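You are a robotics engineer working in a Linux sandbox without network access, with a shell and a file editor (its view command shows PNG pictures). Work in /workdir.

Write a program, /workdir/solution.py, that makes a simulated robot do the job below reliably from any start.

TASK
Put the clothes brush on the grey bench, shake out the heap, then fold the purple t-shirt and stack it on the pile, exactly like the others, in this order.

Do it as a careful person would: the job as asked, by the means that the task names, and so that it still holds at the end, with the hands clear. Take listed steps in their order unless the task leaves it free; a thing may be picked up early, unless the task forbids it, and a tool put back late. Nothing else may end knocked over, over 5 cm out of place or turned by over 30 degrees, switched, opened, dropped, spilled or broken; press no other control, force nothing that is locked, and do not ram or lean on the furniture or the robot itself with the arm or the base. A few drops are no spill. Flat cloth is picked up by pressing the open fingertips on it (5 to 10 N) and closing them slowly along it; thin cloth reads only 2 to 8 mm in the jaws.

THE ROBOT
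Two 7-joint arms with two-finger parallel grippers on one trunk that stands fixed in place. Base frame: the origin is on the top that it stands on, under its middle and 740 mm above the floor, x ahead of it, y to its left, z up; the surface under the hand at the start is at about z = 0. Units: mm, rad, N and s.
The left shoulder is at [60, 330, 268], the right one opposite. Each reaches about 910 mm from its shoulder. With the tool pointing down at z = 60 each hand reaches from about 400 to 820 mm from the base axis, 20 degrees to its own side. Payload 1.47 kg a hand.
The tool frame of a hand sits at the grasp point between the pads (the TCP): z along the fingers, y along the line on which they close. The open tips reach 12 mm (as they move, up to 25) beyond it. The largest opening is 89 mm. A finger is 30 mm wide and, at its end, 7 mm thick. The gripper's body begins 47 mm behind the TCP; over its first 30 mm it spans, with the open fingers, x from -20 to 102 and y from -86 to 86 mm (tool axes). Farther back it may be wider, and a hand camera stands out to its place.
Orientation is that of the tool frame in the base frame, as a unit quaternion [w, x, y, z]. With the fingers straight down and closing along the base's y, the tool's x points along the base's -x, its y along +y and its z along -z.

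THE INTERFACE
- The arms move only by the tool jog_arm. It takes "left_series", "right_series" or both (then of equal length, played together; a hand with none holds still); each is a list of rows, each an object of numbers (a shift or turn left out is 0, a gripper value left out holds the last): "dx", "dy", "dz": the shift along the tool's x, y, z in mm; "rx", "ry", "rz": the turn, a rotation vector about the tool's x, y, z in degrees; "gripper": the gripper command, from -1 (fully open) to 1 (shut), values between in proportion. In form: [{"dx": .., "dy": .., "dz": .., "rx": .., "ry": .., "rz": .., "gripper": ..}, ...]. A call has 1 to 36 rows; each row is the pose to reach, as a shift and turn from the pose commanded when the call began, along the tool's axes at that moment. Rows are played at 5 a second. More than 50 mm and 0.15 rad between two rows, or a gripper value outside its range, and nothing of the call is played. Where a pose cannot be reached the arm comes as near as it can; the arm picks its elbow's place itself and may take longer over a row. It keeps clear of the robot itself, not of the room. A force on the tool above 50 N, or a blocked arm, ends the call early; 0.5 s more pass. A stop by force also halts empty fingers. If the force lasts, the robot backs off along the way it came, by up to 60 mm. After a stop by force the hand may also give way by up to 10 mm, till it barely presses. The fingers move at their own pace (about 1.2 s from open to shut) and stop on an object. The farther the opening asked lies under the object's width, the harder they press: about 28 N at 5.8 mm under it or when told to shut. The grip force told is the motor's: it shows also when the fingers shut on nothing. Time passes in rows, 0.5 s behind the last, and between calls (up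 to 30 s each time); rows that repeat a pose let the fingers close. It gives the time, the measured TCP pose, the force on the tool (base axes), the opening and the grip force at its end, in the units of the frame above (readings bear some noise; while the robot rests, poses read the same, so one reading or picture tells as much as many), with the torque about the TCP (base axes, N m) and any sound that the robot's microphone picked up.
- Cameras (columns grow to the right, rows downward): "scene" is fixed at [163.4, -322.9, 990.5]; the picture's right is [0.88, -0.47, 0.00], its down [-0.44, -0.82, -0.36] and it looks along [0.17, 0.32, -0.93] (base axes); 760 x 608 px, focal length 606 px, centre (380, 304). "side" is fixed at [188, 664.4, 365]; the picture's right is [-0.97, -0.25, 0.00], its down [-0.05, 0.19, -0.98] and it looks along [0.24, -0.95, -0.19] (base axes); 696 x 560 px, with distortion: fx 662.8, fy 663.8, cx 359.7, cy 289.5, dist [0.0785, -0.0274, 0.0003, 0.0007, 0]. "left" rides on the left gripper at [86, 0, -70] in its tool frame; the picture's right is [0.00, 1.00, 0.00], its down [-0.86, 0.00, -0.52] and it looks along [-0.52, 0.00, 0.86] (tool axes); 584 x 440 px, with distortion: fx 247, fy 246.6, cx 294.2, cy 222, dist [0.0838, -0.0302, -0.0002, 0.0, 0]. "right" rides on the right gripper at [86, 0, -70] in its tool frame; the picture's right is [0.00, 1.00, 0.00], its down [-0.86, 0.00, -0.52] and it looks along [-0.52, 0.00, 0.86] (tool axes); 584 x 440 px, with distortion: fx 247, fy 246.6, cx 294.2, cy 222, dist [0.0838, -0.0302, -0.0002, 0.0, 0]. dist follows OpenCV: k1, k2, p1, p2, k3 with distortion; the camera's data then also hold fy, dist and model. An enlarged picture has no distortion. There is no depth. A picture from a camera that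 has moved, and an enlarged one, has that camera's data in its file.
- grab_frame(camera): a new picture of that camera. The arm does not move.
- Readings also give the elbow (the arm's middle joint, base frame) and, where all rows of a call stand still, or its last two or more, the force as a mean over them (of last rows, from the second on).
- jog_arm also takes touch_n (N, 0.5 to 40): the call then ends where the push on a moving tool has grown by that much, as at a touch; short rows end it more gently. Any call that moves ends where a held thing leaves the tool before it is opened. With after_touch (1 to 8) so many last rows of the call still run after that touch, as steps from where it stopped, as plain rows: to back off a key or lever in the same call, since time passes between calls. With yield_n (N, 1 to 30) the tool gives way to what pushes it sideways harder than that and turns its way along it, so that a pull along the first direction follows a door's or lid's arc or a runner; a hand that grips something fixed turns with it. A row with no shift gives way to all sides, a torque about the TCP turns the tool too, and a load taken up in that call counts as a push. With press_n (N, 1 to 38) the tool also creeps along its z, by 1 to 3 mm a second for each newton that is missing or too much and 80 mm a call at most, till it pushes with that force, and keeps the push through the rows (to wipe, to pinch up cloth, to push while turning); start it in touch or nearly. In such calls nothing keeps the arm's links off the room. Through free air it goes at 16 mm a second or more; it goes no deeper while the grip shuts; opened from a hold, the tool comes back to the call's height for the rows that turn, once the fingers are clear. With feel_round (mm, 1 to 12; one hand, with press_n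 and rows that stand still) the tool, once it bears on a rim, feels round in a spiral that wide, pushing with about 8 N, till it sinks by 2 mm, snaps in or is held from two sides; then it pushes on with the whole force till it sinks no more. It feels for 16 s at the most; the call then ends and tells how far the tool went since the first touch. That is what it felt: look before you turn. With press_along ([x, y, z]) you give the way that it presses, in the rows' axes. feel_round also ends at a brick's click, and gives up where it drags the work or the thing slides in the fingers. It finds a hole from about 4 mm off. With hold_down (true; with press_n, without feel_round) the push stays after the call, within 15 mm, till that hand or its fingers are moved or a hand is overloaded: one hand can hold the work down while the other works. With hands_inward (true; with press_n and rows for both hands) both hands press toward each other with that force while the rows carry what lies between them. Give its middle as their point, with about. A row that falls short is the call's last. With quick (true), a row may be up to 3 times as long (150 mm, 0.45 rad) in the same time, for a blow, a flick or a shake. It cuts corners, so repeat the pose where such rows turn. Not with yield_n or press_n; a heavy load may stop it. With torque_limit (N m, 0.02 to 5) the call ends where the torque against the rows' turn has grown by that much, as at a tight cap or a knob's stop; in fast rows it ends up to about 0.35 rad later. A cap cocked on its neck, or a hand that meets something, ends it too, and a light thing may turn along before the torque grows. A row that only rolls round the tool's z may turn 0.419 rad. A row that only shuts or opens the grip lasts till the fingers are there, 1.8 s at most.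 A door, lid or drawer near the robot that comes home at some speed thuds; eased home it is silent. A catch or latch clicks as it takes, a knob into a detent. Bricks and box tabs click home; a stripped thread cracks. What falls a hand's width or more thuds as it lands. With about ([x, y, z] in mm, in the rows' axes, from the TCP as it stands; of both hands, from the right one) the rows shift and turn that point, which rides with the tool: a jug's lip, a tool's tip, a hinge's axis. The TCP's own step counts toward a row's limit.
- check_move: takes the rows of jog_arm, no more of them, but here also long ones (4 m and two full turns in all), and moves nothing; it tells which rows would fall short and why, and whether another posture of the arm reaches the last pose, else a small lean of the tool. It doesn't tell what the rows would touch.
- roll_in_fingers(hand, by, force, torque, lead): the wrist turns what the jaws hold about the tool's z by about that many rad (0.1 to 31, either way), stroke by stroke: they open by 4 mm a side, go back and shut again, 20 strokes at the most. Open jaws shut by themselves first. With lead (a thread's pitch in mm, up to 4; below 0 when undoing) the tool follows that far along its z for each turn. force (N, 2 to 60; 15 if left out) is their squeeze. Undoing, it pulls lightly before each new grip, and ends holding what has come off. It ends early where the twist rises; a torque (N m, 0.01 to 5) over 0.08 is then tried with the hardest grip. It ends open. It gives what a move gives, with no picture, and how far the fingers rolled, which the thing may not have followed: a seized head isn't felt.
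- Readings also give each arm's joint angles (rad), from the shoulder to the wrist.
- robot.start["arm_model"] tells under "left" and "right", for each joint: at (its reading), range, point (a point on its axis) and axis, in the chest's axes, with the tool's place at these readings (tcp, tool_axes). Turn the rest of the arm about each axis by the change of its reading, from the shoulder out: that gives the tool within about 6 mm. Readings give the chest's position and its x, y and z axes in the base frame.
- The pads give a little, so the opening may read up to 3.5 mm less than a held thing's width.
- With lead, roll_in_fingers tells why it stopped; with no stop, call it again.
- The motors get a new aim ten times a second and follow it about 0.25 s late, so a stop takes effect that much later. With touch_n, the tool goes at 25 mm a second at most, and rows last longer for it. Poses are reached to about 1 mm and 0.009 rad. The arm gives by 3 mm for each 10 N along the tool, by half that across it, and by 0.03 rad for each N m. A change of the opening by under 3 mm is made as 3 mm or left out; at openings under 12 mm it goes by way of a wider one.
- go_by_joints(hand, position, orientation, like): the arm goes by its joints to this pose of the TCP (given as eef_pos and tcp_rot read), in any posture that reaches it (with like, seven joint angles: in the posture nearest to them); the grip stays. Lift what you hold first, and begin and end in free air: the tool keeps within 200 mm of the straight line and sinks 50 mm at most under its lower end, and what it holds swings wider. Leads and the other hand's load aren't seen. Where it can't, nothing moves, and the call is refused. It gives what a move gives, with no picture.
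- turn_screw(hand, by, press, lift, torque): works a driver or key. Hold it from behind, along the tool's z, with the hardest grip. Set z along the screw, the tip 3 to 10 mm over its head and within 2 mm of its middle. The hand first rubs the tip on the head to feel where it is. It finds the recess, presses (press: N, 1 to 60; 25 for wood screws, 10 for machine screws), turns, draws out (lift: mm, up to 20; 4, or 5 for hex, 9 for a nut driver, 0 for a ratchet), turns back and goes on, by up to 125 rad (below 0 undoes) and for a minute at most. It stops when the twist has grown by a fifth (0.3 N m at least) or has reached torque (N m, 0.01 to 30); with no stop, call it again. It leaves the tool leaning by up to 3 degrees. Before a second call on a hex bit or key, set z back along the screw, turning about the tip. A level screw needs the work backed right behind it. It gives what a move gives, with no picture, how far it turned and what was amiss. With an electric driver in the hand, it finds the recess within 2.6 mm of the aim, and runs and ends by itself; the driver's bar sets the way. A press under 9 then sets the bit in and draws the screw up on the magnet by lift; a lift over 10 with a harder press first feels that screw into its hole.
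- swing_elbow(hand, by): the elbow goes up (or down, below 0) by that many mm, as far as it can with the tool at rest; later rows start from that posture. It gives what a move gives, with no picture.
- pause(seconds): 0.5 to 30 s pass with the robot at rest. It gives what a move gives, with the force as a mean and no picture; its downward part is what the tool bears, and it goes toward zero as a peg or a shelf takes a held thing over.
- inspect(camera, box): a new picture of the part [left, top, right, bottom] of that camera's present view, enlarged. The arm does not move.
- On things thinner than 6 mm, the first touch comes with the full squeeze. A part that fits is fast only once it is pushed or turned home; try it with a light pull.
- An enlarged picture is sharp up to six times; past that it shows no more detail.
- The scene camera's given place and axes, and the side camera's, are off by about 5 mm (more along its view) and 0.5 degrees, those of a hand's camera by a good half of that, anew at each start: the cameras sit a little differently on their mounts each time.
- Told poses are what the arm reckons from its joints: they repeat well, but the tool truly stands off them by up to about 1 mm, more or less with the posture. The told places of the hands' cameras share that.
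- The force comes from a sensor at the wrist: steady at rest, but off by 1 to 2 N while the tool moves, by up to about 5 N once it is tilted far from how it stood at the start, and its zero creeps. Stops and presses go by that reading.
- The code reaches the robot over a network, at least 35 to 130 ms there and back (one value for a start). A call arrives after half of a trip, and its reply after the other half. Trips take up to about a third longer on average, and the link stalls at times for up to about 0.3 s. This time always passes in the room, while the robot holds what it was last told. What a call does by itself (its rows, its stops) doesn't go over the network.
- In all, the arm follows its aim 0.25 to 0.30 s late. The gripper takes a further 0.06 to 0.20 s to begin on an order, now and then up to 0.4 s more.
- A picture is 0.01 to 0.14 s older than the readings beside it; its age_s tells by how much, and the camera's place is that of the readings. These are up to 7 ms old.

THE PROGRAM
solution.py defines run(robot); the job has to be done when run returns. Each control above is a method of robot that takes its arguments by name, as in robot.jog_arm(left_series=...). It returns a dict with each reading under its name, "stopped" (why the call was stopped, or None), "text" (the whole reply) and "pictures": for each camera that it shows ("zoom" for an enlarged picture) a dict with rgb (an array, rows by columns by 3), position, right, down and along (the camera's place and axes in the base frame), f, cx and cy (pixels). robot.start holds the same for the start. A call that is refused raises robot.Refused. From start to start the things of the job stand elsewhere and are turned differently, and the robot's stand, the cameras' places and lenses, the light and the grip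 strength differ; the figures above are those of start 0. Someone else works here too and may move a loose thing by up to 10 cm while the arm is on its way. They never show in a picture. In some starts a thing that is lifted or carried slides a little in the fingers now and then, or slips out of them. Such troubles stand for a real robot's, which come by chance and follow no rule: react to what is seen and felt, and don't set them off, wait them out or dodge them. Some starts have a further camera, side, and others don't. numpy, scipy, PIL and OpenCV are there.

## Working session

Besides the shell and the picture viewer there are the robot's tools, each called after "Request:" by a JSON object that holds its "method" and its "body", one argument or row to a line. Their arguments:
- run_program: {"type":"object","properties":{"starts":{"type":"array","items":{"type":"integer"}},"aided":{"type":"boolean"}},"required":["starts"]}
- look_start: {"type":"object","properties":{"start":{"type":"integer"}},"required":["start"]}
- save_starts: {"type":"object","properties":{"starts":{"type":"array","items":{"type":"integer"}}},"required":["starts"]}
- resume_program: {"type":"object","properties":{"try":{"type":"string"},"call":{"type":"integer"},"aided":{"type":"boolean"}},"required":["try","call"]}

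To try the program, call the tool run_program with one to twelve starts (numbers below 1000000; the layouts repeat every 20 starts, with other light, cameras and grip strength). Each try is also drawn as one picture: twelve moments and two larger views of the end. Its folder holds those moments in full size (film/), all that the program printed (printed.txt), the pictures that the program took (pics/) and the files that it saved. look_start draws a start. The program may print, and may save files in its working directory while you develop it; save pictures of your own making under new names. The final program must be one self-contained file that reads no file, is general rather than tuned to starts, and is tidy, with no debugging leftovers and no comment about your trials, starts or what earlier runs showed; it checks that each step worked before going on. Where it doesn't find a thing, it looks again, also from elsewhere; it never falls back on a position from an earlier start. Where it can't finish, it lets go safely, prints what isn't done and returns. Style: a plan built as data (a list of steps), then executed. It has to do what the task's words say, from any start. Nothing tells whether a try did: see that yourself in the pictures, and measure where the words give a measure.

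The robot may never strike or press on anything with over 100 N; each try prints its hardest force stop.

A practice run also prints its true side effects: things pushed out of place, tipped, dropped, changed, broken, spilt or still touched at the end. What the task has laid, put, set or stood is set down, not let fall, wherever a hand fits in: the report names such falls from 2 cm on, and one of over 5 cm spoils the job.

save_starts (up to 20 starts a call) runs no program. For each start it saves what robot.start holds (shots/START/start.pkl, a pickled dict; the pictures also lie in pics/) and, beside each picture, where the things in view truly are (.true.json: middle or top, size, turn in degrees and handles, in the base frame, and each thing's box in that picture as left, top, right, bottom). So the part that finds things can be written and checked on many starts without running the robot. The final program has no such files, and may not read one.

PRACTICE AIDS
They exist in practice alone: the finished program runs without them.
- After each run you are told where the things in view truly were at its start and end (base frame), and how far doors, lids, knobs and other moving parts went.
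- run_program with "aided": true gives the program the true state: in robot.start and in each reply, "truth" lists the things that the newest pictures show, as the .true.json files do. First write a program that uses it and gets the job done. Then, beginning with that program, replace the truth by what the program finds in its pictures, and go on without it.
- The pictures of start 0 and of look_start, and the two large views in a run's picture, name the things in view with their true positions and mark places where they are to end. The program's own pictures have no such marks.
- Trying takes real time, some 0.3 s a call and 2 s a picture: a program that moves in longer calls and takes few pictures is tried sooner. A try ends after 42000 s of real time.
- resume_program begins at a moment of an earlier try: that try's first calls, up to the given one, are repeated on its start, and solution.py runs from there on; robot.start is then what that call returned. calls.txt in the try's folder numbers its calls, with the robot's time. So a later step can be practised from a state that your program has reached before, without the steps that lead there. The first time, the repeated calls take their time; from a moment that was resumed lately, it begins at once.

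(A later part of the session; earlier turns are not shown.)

```bash
cd /workdir && sed -n 330,620p dev/p4.py
```

```text
        return start, end

    def pinch_tail(self, start, end):
        """Take the end of the trailed shirt with the right hand, if it hung at full length."""
        view = View(self.look({"right": start + 0.3 * (end - start)}, z=280, heading=0), 6.0)
        if area(opened(view.mask("shirt", self.room), 20)) < 15000:
            return False
        tip, inward, _ = Shirt(view, self.room).tip(direction(bearing(start - end)))
        place = tip + 26 * direction(inward)
        strain, heading = self.easiest("right", place, inward)
        if length(place - end) < 0.6 * length(start - end) or strain == math.inf:
            return False
        self.pinch({"right": (place, heading)}, top=8)
        return True

    def shake_out(self):
        """The lowest point of a hanging shirt is a corner, so end with a corner in each hand."""
        corner, self.corner = self.corner, None
        if corner:
            self.pinch({self.work_with("left"): corner})
        by_corner = bool(corner) or self.pinch_edge(range(-180, 180, 15))
        for _ in range(4):
            start, end = self.shake_and_trail(*((840, 300) if by_corner else (740, 160)))
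            if by_corner and self.pinch_tail(start, end):
                self.stretch(540)
                return self.lay_away(470)
            self.arms.move({"left": [{"place": end + [110, 20], "z": 40}, {"opening": 60}, {}, {"z": 200}]}, speed=70)
            self.pinch_edge(bearing(start - end) + np.array([-15, 0, 15]))
            by_corner = True
        raise Trouble("the shirt does not hang loose")

    def stretch(self, width, shakes=2):
        """Lift the shirt, draw the hands apart till it pulls, and shake it."""
        self.arms.carry([{"z": 100}, {"place": [HANG_X + 40, self.hem_y + 320], "z": 580, "angle": 90, "width": width}, {}], speed=80)
        if not self.arms.carry([{"width": 820}], speed=5, touch_n=3):
            raise Trouble("the shirt does not come taut")
        width = self.arms.bar()[5] - 6
        up, down = {"z": 580}, {"z": 490}
        self.arms.carry([{"width": width - 10}, *[down, down, up, up] * shakes, {"width": width}], speed=FAST)

    def lay_away(self, depth):
        """Lay the stretched shirt down so that the hands end at the wall."""
        y, width = sum(self.lane) / 2, self.arms.bar()[5]
        start, end = np.array([HANG_X, y]), np.array([self.room.back - 68, y])
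        slope_from = np.clip(depth - 15, end[0] - start[0], 520)
        self.lay(start, end, slope_from, 14, min(width, self.lane[1] - self.lane[0] - 50))
        self.note_hold(end, width, -1, slope_from - (end[0] - start[0]))

    def lay_toward(self):
        """Lay the stretched shirt down so that the hands end near the robot; what hung on the far side ends on top."""
        y, width = self.hem_y + 312, self.arms.bar()[5]
        start, end = np.array([self.room.back - 75, y]), np.array([self.nearest_x([y + width / 2, y - width / 2]), y])
        self.arms.carry([{"place": [min(start[0], 420), y], "z": 530}, {"place": start + [27, 0], "z": 515}, {}])
        self.lay(start, end, length(end - start) - 10, 14)
        self.note_hold(end - [PLEAT, 0], width, 1)

    # ------------------------------------------------------------ spreading

    def see_fit(self):
        self.fit = Fit.best(self.see_shirt(), self.hold)
        self.face_up |= self.fit.face_up()

    def best_pair(self):
        """Of the landmarks in sight, the two that bring the shirt nearest to lying spread with its hem to the right."""
        ranks = {("shoulder", True): 0, ("sleeve", False): 2, ("shoulder", False): 2.5, ("sleeve", True): 3}
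        spots, options = self.fit.spots() if self.fit.score > 150 else {}, []
        pinches = {key: self.easiest("right" if key[0] == "hem" else "left", *spots[key][:2]) for key in spots}
        upper = [key for key in spots if key[0] != "hem" and pinches[key][0] < math.inf]
        for left, right in itertools.product(upper, spots.keys() & {("hem", 1), ("hem", -1)}):
            span = spots[left][0] - spots[right][0]
            if length(span) > 230 and span[1] > -40 and pinches[right][0] < math.inf:
                ends = np.array([np.multiply(LANDMARKS[name][0], [1, side]) for name, side in (left, right)])
                cost = ranks[left[0], left[1] == right[1]] + 2.5 * (length(ends - self.fit.held).max() < 110)
                cost += sum(spots[key][2] + pinches[key][0] / 80 for key in (left, right))
                options.append((cost, ends, {hand: (spots[key][0], pinches[key][1]) for key, hand in zip((left, right), HANDS)}))
        if options:
            return min(options, key=lambda option: option[0])[1:]
        if upper:
            key = min(upper, key=lambda key: (key[0] == "sleeve") + spots[key][2] + pinches[key][0] / 80)
            self.corner = spots[key][0], pinches[key][1]
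        raise Trouble("no corners of the shirt can be made out that would bring its hem to the right")

    def spread(self):
        """Take better and better pairs of corners, till the shirt lies flat along the bench."""
        for _ in range(5):
            self.see_fit()
            if self.fit.fold_ends() is not None:
                return
            ends, spots = self.best_pair()
            self.pinch(spots)
            self.stretch(length(ends[1] - ends[0]) - 80)
            if ends[0, 1] * ends[1, 1] > 0:
                self.lay_toward()
            else:
                self.lay_away(np.abs((PATTERN - ends[0]) @ direction(bearing(ends[1] - ends[0]) + 90)).max())
        raise Trouble("the shirt does not come to lie flat")

    # ------------------------------------------------------------ folding

    def pinch_line(self, ends):
        """Pinch a line along the bench: its shoulder end with the left hand, its hem end with the right."""
        axis = bearing(ends[1] - ends[0])
        self.pinch({hand: (end, self.easiest(hand, end, axis, 45)[1]) for hand, end in zip(HANDS, ends)})

    def fold_first_side(self):
        """Lifted by its far fold line and laid toward the robot, the shirt turns over, with that side folded onto it."""
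        for _ in range(4):
            ends, turns_over = self.fit.fold_ends(), self.hold.trail[0] > 0
            if ends is None:
                raise Trouble("the shirt does not lie spread")
            face_up = self.face_up != turns_over
            self.pinch_line(ends)
            self.stretch(length(ends[1] - ends[0]) - 10, shakes=0)
            self.lay_toward()
            self.face_up = face_up
            self.see_fit()
            if turns_over and not self.face_up and self.second_fold() is not None:
                return
        raise Trouble("the first side does not fold")

    def second_fold(self):
        """Where to pinch the sleeve and the hem, and where to bring them; None unless the first fold is straight and in its place."""
        ends, shirt = self.fit.fold_ends(), self.fit.shirt
        if ends is None:
            return None
        fold = shirt.edge[(shirt.normals[:, 0] < -0.8) & (shirt.edge[:, 1] < ends[0, 1]) & (shirt.edge[:, 1] > ends[1, 1])]
        if len(fold) < 40:
            return None
        line = np.polyfit(fold[:, 1], fold[:, 0], 1)
        halves = ends[:, 0] - FOLD_ENDS[:, 1] - np.polyval(line, ends[:, 1])
        if np.abs(np.polyval(line, fold[:, 1]) - fold[:, 0]).max() > 20 or (np.abs(halves - PACKET[1] / 2) > [28, 40]).any():
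            return None
        grips = [self.side_grip(hand, anchor, points) for hand, anchor, points in zip(HANDS, FOLD_ENDS, (SLEEVE_GRIPS, HEM_GRIPS))]
        if any(grip is None for grip in grips):
            return None
        grips, across = np.array(grips), direction(-math.degrees(math.atan(line[0])))
        beyond = (grips[:, 0] - np.polyval(line, grips[:, 1])) * across[0] - np.clip(2 * halves[0], PACKET[1] - 8, PACKET[1] + 4)
        return grips, beyond, across

    def side_grip(self, hand, anchor, points):
        """The first of some points on the far side of the pattern that lies well on the cloth and in reach."""
        side = [1, self.fit.free_side()]
        for place in self.fit.locate(anchor * side, spread=170).place(points * side):
            if value_at(self.fit.shirt.depth, place) > 18 and self.easiest(hand, place, 90, 45)[0] < 25:
                return place
        return None

    def fold_second_side(self):
        grips, beyond, across = self.second_fold()
        self.pinch_line(grips)
        paths = {}
        for hand, grip, radius in zip(HANDS, grips, beyond):
            way = 2 * radius - PLEAT - 8
            paths[hand] = [{"place": grip - share * way * across, "z": 16 + rise * (0.6 * radius - 5)}
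                           for share, rise in ((0.03, 0.2), (0.25, 0.8), (0.55, 1.0), (0.85, 0.6), (1.0, 0.05))]
            paths[hand] += [{}, {"opening": 36}, {}, {"z": 130}]
        self.arms.move(paths, speed=35)
        self.seen = self.see_shirt(z=8)
        self.strip = self.seen.folded(90)
        self.check_shape(self.seen, self.strip, (660, PACKET[1]), (45, 24), 18)

    def check_shape(self, shirt, box, size, tolerance, stray):
        if (np.abs(np.subtract(box.size, size)) > tolerance).any():
            raise Trouble(f"the folded shirt measures {box.size[0]:.0f} by {box.size[1]:.0f} mm")
        if np.abs(box.local(shirt.edge)[:, 1]).max() > box.size[1] / 2 + stray:
            raise Trouble("a part of the shirt sticks out")

    def end_spots(self, box, end, bite):
        """Where the inner fingers go at the two corners of an end; the left hand takes the far one."""
        edge = box.local(self.seen.edge) * [end, 1]
        sides = edge[np.abs(edge[:, 0] - box.size[0] / 2 + 78) < 34, 1]
        spots = {}
        for hand, across in zip(HANDS, (sides.min() + SCOOP["inset"], sides.max() - SCOOP["inset"])):
            along = edge[np.abs(edge[:, 1] - across) < 10, 0].max()
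            spots[hand] = box.at(end * (along - bite), across)
        return spots

    def see_collar(self, angle):
        """The middle of the strip at its collar's points, seen by the hands that hold up its hem."""
        view, hands = View([self.picture(hand) for hand in HANDS], 6.0), self.arms.bar()[:2]
        local = turned(MAP[opened(view.mask("shirt", self.room), 15)] - hands, -angle)
        local = local[(local[:, 0] > 130) & (np.abs(local[:, 1]) < 220)]
        tip = np.percentile(local[:, 0], 99.8) if len(local) > 2000 else 0
        if not 230 < tip < 560:
            raise Trouble("the collar is not in sight")
        sides = np.percentile(local[np.abs(local[:, 0] - tip + 80) < 25, 1], [2, 98])
        return hands + turned([tip, sides.mean()], angle)

    def fold_hem_over(self):
        """Lifting the hem draws the collar to where both hands will reach it; then the hem goes over the fold."""
        self.find_pile(self.pile.middle)
        angle, along = self.strip.angle, direction(self.strip.angle)
        self.scoop(self.end_spots(self.strip, -1, SCOOP["hem_bite"]), angle, SCOOP["hem_thick"])
        start = self.arms.bar()[:2]
        top = start + along * min(0, max(-215, self.lane[0] - 290) - start[1])
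        self.arms.carry([{"z": 40, "speed": SLOW}, {"place": top, "z": 330, "slant": 0}, {"place": top + 70 * along, "z": 315}, {}])
        collar = self.see_collar(angle)
        end = collar - (HEM_SHORT + SCOOP["hem_bite"]) * along
        self.arms.carry([{"place": end - 270 * along, "z": 275, "angle": angle - 90}, {"place": end - 125 * along, "z": 185, "slant": -10},
                         {"place": end - 35 * along, "z": 80}, *self.smoothing_release(end, 30, angle)])
        self.packet = Box(collar - PACKET[0] / 2 * along, PACKET, angle)
        self.see_packet("left", self.packet.at(110), 12.0)

    def see_packet(self, hand, above, z):
        self.seen = Shirt(View(self.look({self.work_with(hand): above}, z=z + 330), z), self.room)
        self.packet = self.seen.folded(self.packet.angle)
        self.check_shape(self.seen, self.packet, PACKET, (30, 24), 15)

    def stack(self):
        """Hung by its open end and laid down away from the robot, the packet turns face up."""
        packet, pile = self.packet, self.pile
        self.scoop(self.end_spots(packet, 1, SCOOP["bite"]), packet.angle + 180, SCOOP["thick"])
        bar, hang = self.arms.bar(), PACKET[0] - 30 - SCOOP["bite"]
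        start, end, z = pile.at(12 - PACKET[0] / 2), pile.at(hang - PACKET[0] / 2), PILE_HEIGHT + hang
        self.arms.carry([{"z": 45, "speed": SLOW}, {"place": bar[:2] - 0.8 * hang * direction(packet.angle), "z": z + 45, "slant": 0},
                         {"place": [max(start[0], 300), start[1]], "angle": bar[4] + pile.angle + 180 - packet.angle},
                         {"place": start, "z": z + 25, "speed": 35}, {}, {}])
        self.arms.carry([{"z": z - 5, "speed": SLOW}, {"place": end - 25 * direction(pile.angle), "z": PILE_HEIGHT + 45},
                         *self.smoothing_release(end, PILE_HEIGHT + 26, pile.angle)])
        self.packet = pile
        self.see_packet("right", pile.middle, PILE_HEIGHT + 14)
        if np.abs(pile.local(self.packet.corners()) - pile.local(pile.corners())).max() > 22:
            raise Trouble("the shirt does not lie square on the pile")
        if area(self.seen.print) < 450:
            raise Trouble("the shirt does not lie face up")

    # ------------------------------------------------------------ ending

    def let_go(self):
        """Put down whatever is held, and open the hands above it."""
        hands = [hand for hand in HANDS if self.arms.opening[hand] < 25]
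        self.arms.holding.clear()
        if not hands:
            return
        stages = [([{"z": min(130, *(self.arms.pose(hand)[2] for hand in hands))}], {"speed": STEADY}),
                  ([{"z": 20}], {"speed": 5, "touch_n": 4}), ([{"opening": 60}, {}, {"z": 220}], {"speed": STEADY})]
        for path, options in stages:
            with contextlib.suppress(Trouble, self.robot.Refused):
                self.arms.move(dict.fromkeys(hands, path), **options)

    def clear_hands(self):
        self.rest(*HANDS)


@dataclass
class Step:
    name: str
    action: callable
    tries: int = 3
    back_to: str = None         # where to go on after a failure; by default this step is repeated


PLAN = [
    Step("look over the bench", Job.survey),
    Step("put the brush on the bench", Job.put_brush_on_bench, tries=5),
    Step("make room", Job.park_tray, tries=4),
    Step("shake out the heap", Job.shake_out, tries=5),
    Step("spread the shirt", Job.spread, tries=6, back_to="shake out the heap"),
    Step("fold the first side", Job.fold_first_side, tries=4, back_to="spread the shirt"),
    Step("fold the second side", Job.fold_second_side, back_to="shake out the heap"),
    Step("fold the hem over", Job.fold_hem_over, back_to="shake out the heap"),
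    Step("stack the shirt on the pile", Job.stack, back_to="shake out the heap"),
    Step("put the tray back", Job.return_tray),
    Step("clear the hands", Job.clear_hands),
]


def run(robot):
    job = Job(robot)
    names = [step.name for step in PLAN]
    failures = dict.fromkeys(names, 0)
    index = 0
    while index < len(PLAN):
        step = PLAN[index]
        try:
            step.action(job)
            print(f"done: {step.name}")
            index += 1
        except (Trouble, robot.Refused) as trouble:
            print(f"could not {step.name}: {trouble}")
            failures[step.name] += 1
            if job.room:
                job.let_go()
            if failures[step.name] >= step.tries:
                print("not done: " + ", ".join(names[index:]))
                return
            index = names.index(step.back_to or step.name)
```

```bash
cd /workdir && cat dev/p2.py dev/p3.py
```

```text
# ---------------------------------------------------------------- seeing
# The hand cameras' pictures are laid onto a level plane: row and column of that map are x and y.

CELL = 2.5
MAP_ORIGIN = np.array([-200.0, -1100.0])
MAP = np.stack(np.meshgrid(np.arange(MAP_ORIGIN[0], 850, CELL), np.arange(MAP_ORIGIN[1], 950, CELL), indexing="ij"), -1)
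COLOURS = {                     # log(red / green) and log(blue / green), less those of the bench
    "bench": (0.01, -0.01), "shirt": (0.13, 0.48), "pile": (0.39, 0.22), "tray": (-0.38, 0.29),
    "board": (0.24, -0.39), "brush": (0.36, -0.32), "rag": (0.75, -1.05)}
FINGER_IN_PICTURE = np.array([  # one open finger and half the gripper, in focal lengths from the middle
    [0.55, 0.14], [0.37, 0.14], [0.32, 0.40], [0.48, 0.74], [0.0, 0.74], [0.0, 1.0], [1.3, 1.0], [1.25, 0.84], [0.93, 0.55]])


def disc(diameter):
    size = 2 * round(diameter / CELL / 2) + 1
    return cv2.getStructuringElement(cv2.MORPH_ELLIPSE, (size, size))


def opened(mask, diameter):
    return cv2.morphologyEx(mask.astype(np.uint8), cv2.MORPH_OPEN, disc(diameter)) > 0


def closed(mask, diameter):
    return cv2.morphologyEx(mask.astype(np.uint8), cv2.MORPH_CLOSE, disc(diameter)) > 0


def grown(mask, by):
    return cv2.dilate(mask.astype(np.uint8), disc(2 * by)) > 0


def area(mask):
    return np.count_nonzero(mask) * CELL ** 2


def to_cells(points):
    """Places as the (column, row) pairs that OpenCV draws with."""
    return np.round((np.asarray(points) - MAP_ORIGIN) / CELL)[..., ::-1].astype(np.int32)


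def value_at(layer, points):
    cells = np.clip(to_cells(points), 0, [layer.shape[1] - 1, layer.shape[0] - 1])
    return layer[cells[..., 1], cells[..., 0]]


def filled(outline):
    return cv2.fillPoly(np.zeros(MAP.shape[:2], np.uint8), [to_cells(outline)], 1) > 0


def outlines(mask):
    """The outer outlines of a mask's patches, the largest first."""
    found, _ = cv2.findContours(mask.astype(np.uint8), cv2.RETR_EXTERNAL, cv2.CHAIN_APPROX_NONE)
    return [MAP_ORIGIN + CELL * line[:, 0, ::-1] for line in sorted(found, key=cv2.contourArea, reverse=True)]


def box_round(points, near_angle=None):
    """The rectangle that fits an outline best, along its longer side or the side nearest a given angle."""
    def spread(angle):
        local = turned(points, -angle)
        low, high = np.percentile(local, [4, 96], axis=0)
        return np.minimum(np.abs(np.minimum(local - low, high - local).min(axis=1)), 12).mean(), angle, low, high
    _, angle, low, high = min((spread(angle) for angle in np.arange(-45, 45, 0.5)), key=lambda fit: fit[0])
    middle, size = turned((low + high) / 2, angle), high - low
    crosswise = size[1] > size[0] if near_angle is None else abs(wrap(angle - near_angle, 0, 180)) > 45
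    if crosswise:
        angle, size = angle + 90, size[::-1]
    return Box(middle, tuple(size), wrap(angle, near_angle or 0.0, 180))


def project(picture, points):
    """The pixels of points in a picture, and their place in focal lengths from its middle."""
    offset = (points - picture["position"]).astype(np.float32)
    depth = np.maximum(offset @ np.float32(picture["along"]), 1)
    x, y = offset @ np.float32(picture["right"]) / depth, offset @ np.float32(picture["down"]) / depth
    k1, k2 = picture.get("dist", (0, 0))[:2]
    square = np.minimum(x * x + y * y, 2.6)
    scale = 1 + k1 * square + k2 * square * square
    return (np.float32(picture["cx"] + picture["f"] * scale * x),
            np.float32(picture["cy"] + picture.get("fy", picture["f"]) * scale * y))


class View:
    """Hand camera pictures seen from above, as if everything lay at one height.

    The top of a heap seems to lie beside it; carve keeps only what all pictures show as shirt.
    """

    def __init__(self, pictures, z, carve=False):
        points = np.dstack([MAP, np.full(MAP.shape[:2], z)])
        layers, weights = [], []
        for picture in pictures:
            u, v = project(picture, points)
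            colour = np.log(cv2.GaussianBlur(picture["rgb"].astype(np.float32), (0, 0), 0.7) + 2)
            layer = cv2.remap(colour, u, v, cv2.INTER_LINEAR)
            free = cv2.remap(self.unmasked(picture), u, v, cv2.INTER_NEAREST) > 0
            free &= ~self.behind(picture.get("links", ()), np.asarray(picture["position"]), z)
            weight = free / length(points - picture["position"])
            layers.append(layer - self.bench_colour(layer[weight > 0.8 * weight.max()]))
            blue = layers[-1][..., 2] - layers[-1][..., 1]
            weights.append(weight * np.where(carve & (np.abs(blue) < 0.12), 10, 1))
        best = np.argmax(weights, axis=0)
        colour = np.take_along_axis(np.array(layers), best[None, :, :, None], axis=0)[0]
        self.seen = np.max(weights, axis=0) > 0
        self.light = colour[..., 1]
        self.tint = colour[..., [0, 2]] - colour[..., [1]]
        self.kind = np.argmin([self.unlike(np.float32(tint)) for tint in COLOURS.values()], axis=0)

    def unlike(self, tint):
        """The distance from a colour, which a camera may show somewhat paler or stronger."""
        strength = np.clip(self.tint @ tint / (tint @ tint), 0.8, 1.3)
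        return length(self.tint - strength[..., None] * tint)

    @staticmethod
    def unmasked(picture):
        free = np.ones(picture["rgb"].shape[:2], np.uint8)
        for side in (1, -1):
            corners = FINGER_IN_PICTURE * [side, 1] * picture["f"] + [picture["cx"], picture["cy"]]
            cv2.fillPoly(free, [corners.astype(np.int32)], 0)
        return free

    @staticmethod
    def behind(links, eye, z):
        """Where the arms' links, given as points along them, hide the plane."""
        hidden = np.zeros(MAP.shape[:2], np.uint8)
        for point in links:
            if point[2] < eye[2] - 60:
                scale = (eye[2] - z) / (eye[2] - point[2])
                centre = eye[:2] + scale * (point[:2] - eye[:2])
                cv2.circle(hidden, to_cells(centre).tolist(), round(55 * scale / CELL), 1, -1)
        return hidden > 0

    @staticmethod
    def bench_colour(samples):
        """The bench is the commonest grey among the brighter samples."""
        samples = samples[samples[:, 1] > np.percentile(samples[:, 1], 25)][::5]
        tint = samples[:, [0, 2]] - samples[:, [1]]
        grey = np.array([0.02, -0.08])
        for radius in (0.22, 0.14, 0.08):
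            distance = length(tint - grey)
            near = distance <= max(radius, np.percentile(distance, 3))
            grey = np.median(tint[near], axis=0)
        return np.median(samples[near, 1]) + np.float32([grey[0], 0, grey[1]])

    def mask(self, colour, room=None):
        mask = self.seen & (self.kind == list(COLOURS).index(colour))
        if room:
            mask &= (MAP[..., 0] < room.back + 15) & (MAP[..., 1] > room.right) & (MAP[..., 1] < room.left + 90)
            mask &= MAP[..., 0] > room.near - 100
        return mask


def find_room(view):
    """The bench ends in a dark seam at the back wall, and in a change of colour at either side."""
    x, y = MAP[:, 0, 0], MAP[0, :, 1]
    ahead = np.abs(y) < 330
    rows = np.nonzero((x > 560) & (view.seen[:, ahead].mean(axis=1) > 0.7))[0]
    back = x[rows[np.argmin([np.median(view.light[row, ahead & view.seen[row]]) for row in rows])]] - 10
    band = (x > back - 260) & (x < back - 40)
    layers = cv2.GaussianBlur(np.dstack([view.light, view.tint]), (0, 0), 1.5)
    slope = (np.gradient(layers, axis=1) * ~grown(~view.seen, 12)[..., None])[band].mean(axis=0)
    edge = length(slope) * (np.abs(y - 20) > 250)
    trials = np.arange(-400, 250, CELL)
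    score = sum(np.interp(trials + side * BENCH_SIZE[1] / 2, y, edge, 0, 0) for side in (1, -1))
    middle = trials[np.argmax(score)]
    return Room(back - BENCH_SIZE[0], back, middle - BENCH_SIZE[1] / 2, middle + BENCH_SIZE[1] / 2)


def find_box(view, room, colour, size, tolerance):
    """The patch of a colour whose rectangle is most like the given size, or None."""
    mask = opened(closed(view.mask(colour, room), 8), min(28, size[1] / 2))
    boxes = []
    for line in outlines(mask)[:4]:
        if len(line) * CELL > size[0]:
            boxes.append(box_round(line[~value_at(grown(~view.seen, 6), line)] if len(line) > 200 else line))
    best = min(boxes, key=lambda box: np.abs(np.subtract(box.size, size)).max(), default=None)
    return best if best and np.abs(np.subtract(best.size, size)).max() < tolerance else None


def patch_middle(view, room, colour, otherwise):
    patches = outlines(opened(view.mask(colour, room), 20))
    return (patches[0].min(axis=0) + patches[0].max(axis=0)) / 2 if patches else otherwise


# ---------------------------------------------------------------- the shirt
# Places on the shirt are (down from the back of the neck, out from its middle line).

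HALF_PATTERN = np.array([(-5, 0), (-17, 72), (2, 90), (44, 203), (154, 367), (276, 285), (255, 243), (652, 240)], float)
PATTERN = np.vstack([HALF_PATTERN, HALF_PATTERN[:0:-1] * [1, -1]])
LANDMARKS = {                   # where to pinch, the way into the cloth there, and how far off a hold may be
    "hem": ((623, 211), -135, 85), "shoulder": ((66, 190), -22, 85), "sleeve": ((170, 332), -78, 110)}
FOLD_ENDS = np.array([(52.0, 154.0), (626.0, 144.0)])       # where to pinch for a side fold: shoulder and hem
SLEEVE_GRIPS = np.array([(146, 310), (138, 295), (128, 280), (120, 266), (130, 252), (150, 248)], float)
HEM_GRIPS = np.array([(625, 212), (618, 204), (605, 200), (595, 190)], float)
PRINT = Box(np.array([208.0, 0.0]), (120.0, 220.0), 0.0)
STEP = 8.0                      # between the points of an outline


def along_outline(line, smooth=0.0):
    """Even points along a closed line, and their outward normals."""
    ring = np.vstack([line, line[:1]])
    run = np.concatenate([[0], np.cumsum(length(np.diff(ring, axis=0)))])
    marks = np.arange(0, run[-1], STEP)

    def at(shift):
        return np.column_stack([np.interp(marks + shift, run, axis, period=run[-1]) for axis in ring.T])
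    tangent = at(5 + smooth) - at(-5 - smooth)
    winding = np.sign(cv2.contourArea(line.astype(np.float32), True))
    return at(0), turned(tangent / np.maximum(length(tangent), 1e-6)[:, None], -90 * winding)


def depth_map(mask):
    """The distance from a mask's edge: above zero inside it, below zero outside."""
    inside, outside = (cv2.distanceTransform(part.astype(np.uint8), cv2.DIST_L2, 5) for part in (mask, ~mask))
    return CELL * (inside - outside)


SEAM, SEAM_NORMALS = along_outline(PATTERN)
PATTERN_DEPTH = depth_map(filled(PATTERN))
FABRIC = MAP[::8, ::8][PATTERN_DEPTH[::8, ::8] > 0]
FABRIC_CELL = (8 * CELL) ** 2


@dataclass
class Placement:
    """Where the flat pattern lies; sign is -1 for a part that lies turned over."""
    origin: np.ndarray
    angle: float
    sign: int = 1

    def turn(self, vectors):
        return turned(np.asarray(vectors) * [1, self.sign], self.angle)

    def place(self, points):
        return self.origin + self.turn(points)

    def on_shirt(self, places):
        return turned(np.asarray(places) - self.origin, -self.angle) * [1, self.sign]


@dataclass
class Hold:
    """How the shirt was last laid: the ends of the held line, as it would lie with no slack."""
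    ends: np.ndarray
    trail: np.ndarray           # from that line toward the rest of the shirt
    slack: float                # how far short of that line the hands let go

    def depth(self, places):
        return (np.asarray(places) - self.ends[0]) @ self.trail

    def mirrored(self, places):
        return places - 2 * self.depth(places)[..., None] * self.trail

    def flap(self, main):
        """The placement of what hung on the other side of the line."""
        return Placement(self.mirrored(main.origin), 2 * bearing(self.trail) + 180 - main.angle, -main.sign)


class Shirt:
    """The shirt as a view shows it."""

    def __init__(self, view, room):
        lines = outlines(closed(opened(view.mask("shirt", room), 6), 12))
        if not lines or area(filled(lines[0])) < 6000:
            raise Trouble("the purple t-shirt is not in sight")
        self.view = view
        self.mask = filled(lines[0])
        self.depth = depth_map(self.mask)
        self.points = MAP[::2, ::2][self.mask[::2, ::2]]
        edge, normals = along_outline(lines[0], smooth=4)
        true_edge = ~value_at(grown(~view.seen, 10), edge)
        self.hidden = STEP * np.count_nonzero(~true_edge)
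        self.edge, self.normals = edge[true_edge], normals[true_edge]
        self.tree = cKDTree(np.hstack([self.edge, 25 * self.normals]))
        self.print = self.printed()

    def tip(self, toward):
        """The farthest point in a direction, the way into the cloth from there, and the area around it."""
        reach = self.points @ toward
        tip = self.points[reach > reach.max() - 4].mean(axis=0)
        near = self.points[length(self.points - tip) < 60]
        return tip, bearing(near.mean(axis=0) - tip), len(near) * (2 * CELL) ** 2

    def inside(self, place, depth):
        """The point nearest to a place that lies so deep within the outline."""
        deep = self.points[value_at(self.depth, self.points) >= min(depth, self.depth.max() - 5)]
        return deep[np.argmin(length(deep - place))]

    def folded(self, near_angle):
        """The rectangle round the folded shirt, along the line midway between its sides."""
        box = box_round(self.edge, near_angle)
        local, outward_across = box.local(self.edge), self.normals @ direction(box.angle + 90)
        sides = [local[(side * outward_across > 0.85) & (side * local[:, 1] > box.size[1] / 4)] for side in (1, -1)]
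        if min(map(len, sides)) < 12:
            raise Trouble("the folded shirt has no straight sides")
        angle = box.angle + math.degrees(np.mean([np.polyfit(*side.T, 1)[0] for side in sides]))
        low, high = np.percentile(turned(self.edge, -angle), [1, 99], axis=0)
        return Box(turned((low + high) / 2, angle), tuple(high - low), angle)

    def printed(self):
        """The places of the dark print, which is on the front."""
        light = cv2.GaussianBlur(self.view.light, (0, 0), 1.0)
        around = cv2.morphologyEx(np.where(self.mask, light, -9).astype(np.float32), cv2.MORPH_CLOSE, disc(70))
        blue = cv2.GaussianBlur(self.view.tint[..., 1], (0, 0), 1.5)
        dark = (around - light > 0.27) & (blue < 0.85 * np.median(blue[self.mask]))
        return MAP[opened(dark & (self.depth > 5) & self.view.seen, 18)]

    def gaps(self, placement):
        """How far each point of the pattern's edge is from a like piece of outline, and from which."""
        return self.tree.query(np.hstack([placement.place(SEAM), 25 * placement.turn(SEAM_NORMALS)]))

    def settle(self, placement, weights, scales=(30, 22, 16, 12, 10, 10)):
        """Draw the weighted part of the pattern's edge onto the outline."""
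        for scale in scales:
            gap, index = self.gaps(placement)
            weight = weights * np.exp(-(gap / scale) ** 2 / 2)
            points, normals = placement.place(SEAM), self.normals[index]
            centre = np.average(points, axis=0, weights=weights + 1e-9)
            slopes = np.column_stack([normals, (turned(points - centre, 90) * normals).sum(axis=1) / 200])
            errors = ((self.edge[index] - points) * normals).sum(axis=1)
            shift = np.linalg.solve((slopes.T * weight) @ slopes + np.eye(3), (slopes.T * weight) @ errors)
            angle = math.degrees(shift[2] / 200)
            placement = Placement(centre + shift[:2] + turned(placement.origin - centre, angle),
                                  placement.angle + angle, placement.sign)
        return placement

    def guesses(self, count=48):
        """Placements for which many pieces of the outline vote."""
        found = []
        for angle in range(0, 360, 4):
            outer, inner = np.nonzero(self.normals @ turned(SEAM_NORMALS, angle).T > 0.96)
            origins = self.edge[outer] - turned(SEAM, angle)[inner]
            votes, xs, ys = np.histogram2d(*origins.T, bins=[np.arange(-400, 1200, 12), np.arange(-1200, 1400, 12)])
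            votes = cv2.GaussianBlur(votes, (0, 0), 1.0)
            rows, columns = np.nonzero(votes == cv2.dilate(votes, np.ones((7, 7))))
            for peak in np.argsort(-votes[rows, columns])[:4]:
                found.append((votes[rows[peak], columns[peak]], Placement(np.array([xs[rows[peak]], ys[columns[peak]]]) + 6.0, angle)))
        chosen = []
        for _, guess in sorted(found, key=lambda item: -item[0]):
            if len(chosen) < count and all(length(guess.place(FOLD_ENDS) - other.place(FOLD_ENDS)).max() > 60 for other in chosen):
                chosen.append(guess)
        return chosen


class Fit:
    """The pattern, folded along the line by which it was held, laid over the shirt's outline."""

    def __init__(self, shirt, hold, guess):
        self.shirt, self.hold = shirt, hold
        self.main = shirt.settle(guess, self.flat(guess))
        self.flap = shirt.settle(hold.flap(self.main), self.flat(hold.flap(self.main)), scales=(25, 18, 12, 10))
        self.main, self.flap = sorted((self.main, self.flap), key=lambda part: -np.sum(hold.depth(part.place(FABRIC)) > 0))
        self.held = self.main.on_shirt(hold.ends)
        matched = np.zeros(len(shirt.edge))
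        missing, covered = 0.0, np.zeros(len(shirt.points[::16]), bool)
        for part in (self.main, self.flap):
            gap, index = shirt.gaps(part)
            np.maximum.at(matched, index, self.flat(part) * np.exp(-(gap / 9) ** 2 / 2))
            fabric = part.place(FABRIC)
            fabric = fabric[(hold.depth(fabric) > hold.slack + 30) & value_at(shirt.view.seen, fabric)]
            missing += np.clip(-value_at(shirt.depth, fabric) / 25, 0, 1).sum() * FABRIC_CELL
            covered |= value_at(PATTERN_DEPTH, part.on_shirt(shirt.points[::16])) > -12
        extra = np.count_nonzero(~covered & (hold.depth(shirt.points[::16]) > 2 * hold.slack + 30)) * FABRIC_CELL
        inset = value_at(PATTERN_DEPTH, self.held)
        astray = np.maximum(np.abs(inset - 20) - 35, 0).sum()
        misprinted = np.all([PRINT.distance(part.on_shirt(shirt.print)) > 25 for part in (self.main, self.flap)], axis=0)
        misprinted &= hold.depth(shirt.print) > 2 * hold.slack + 30
        self.score = STEP * matched.sum() - (missing / 2 + extra) / 80 - 3 * astray - area(misprinted) / 10

    @classmethod
    def best(cls, shirt, hold):
        return max((cls(shirt, hold, guess) for guess in shirt.guesses()), key=lambda fit: fit.score)

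    def flat(self, part):
        """Which points of the pattern's edge lie clear of the held line in this part."""
        return (self.hold.depth(part.place(SEAM)) > self.hold.slack + 15).astype(float)

    def locate(self, point, spread=130):
        """The placement around a point of the shirt, if the outline bears it out there."""
        part = self.main if self.hold.depth(self.main.place(point)) > 0 else self.flap
        away = length(SEAM - point)
        local = self.shirt.settle(part, self.flat(part) * np.exp(-(away / spread) ** 2 / 2))
        borne_out = np.mean(self.shirt.gaps(local)[0][away < 80] < 15) > 0.55
        return local if borne_out and value_at(self.shirt.depth, local.place(point)) > 10 else None

    def spots(self):
        """The landmarks that can be pinched: (name, side) -> place, way into the cloth, and doubt."""
        spots = {}
        for (name, (point, inward, tolerance)), side in itertools.product(LANDMARKS.items(), (1, -1)):
            point = np.multiply(point, [1, side])
            off = length(self.held - point)
            if off.min() < tolerance:
                end = self.hold.ends[np.argmin(off)] + self.hold.slack * self.hold.trail
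                place = self.shirt.inside(end, 16)
                near = self.shirt.points[length(self.shirt.points - place) < 70]
                spots[name, side] = place, bearing(near.mean(axis=0) - place), off.min() / 100
            elif local := self.locate(point):
                other = self.flap if local.sign == self.main.sign else self.main
                overlap = value_at(PATTERN_DEPTH, other.on_shirt(local.place(point))) > -10
                spots[name, side] = local.place(point), bearing(local.turn(direction(inward * side))), 1.0 * overlap
        return spots

    def free_side(self):
        """The side of the shirt away from the held line, if that line runs down the other side."""
        side = -np.sign(self.held[:, 1].mean())
        lengthwise = abs(self.hold.trail @ direction(self.main.angle)) < 0.4
        return side if lengthwise and -side * self.held[:, 1].mean() > 90 else None

    def fold_ends(self):
        """The shoulder and hem ends of the free side's fold line, if the shirt lies spread with its hem to the right."""
        if not self.free_side():
            return None
        points = FOLD_ENDS * [1, self.free_side()]
        parts = [self.locate(point, spread=170) for point in points]
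        if not all(parts):
            return None
        ends = np.array([part.place(point) for part, point in zip(parts, points)])
        return ends if -45 < ends[0, 1] - ends[1, 1] - length(points[1] - points[0]) < 30 else None

    def face_up(self):
        return area(PRINT.distance(self.main.on_shirt(self.shirt.print)) < 20) > 450
```

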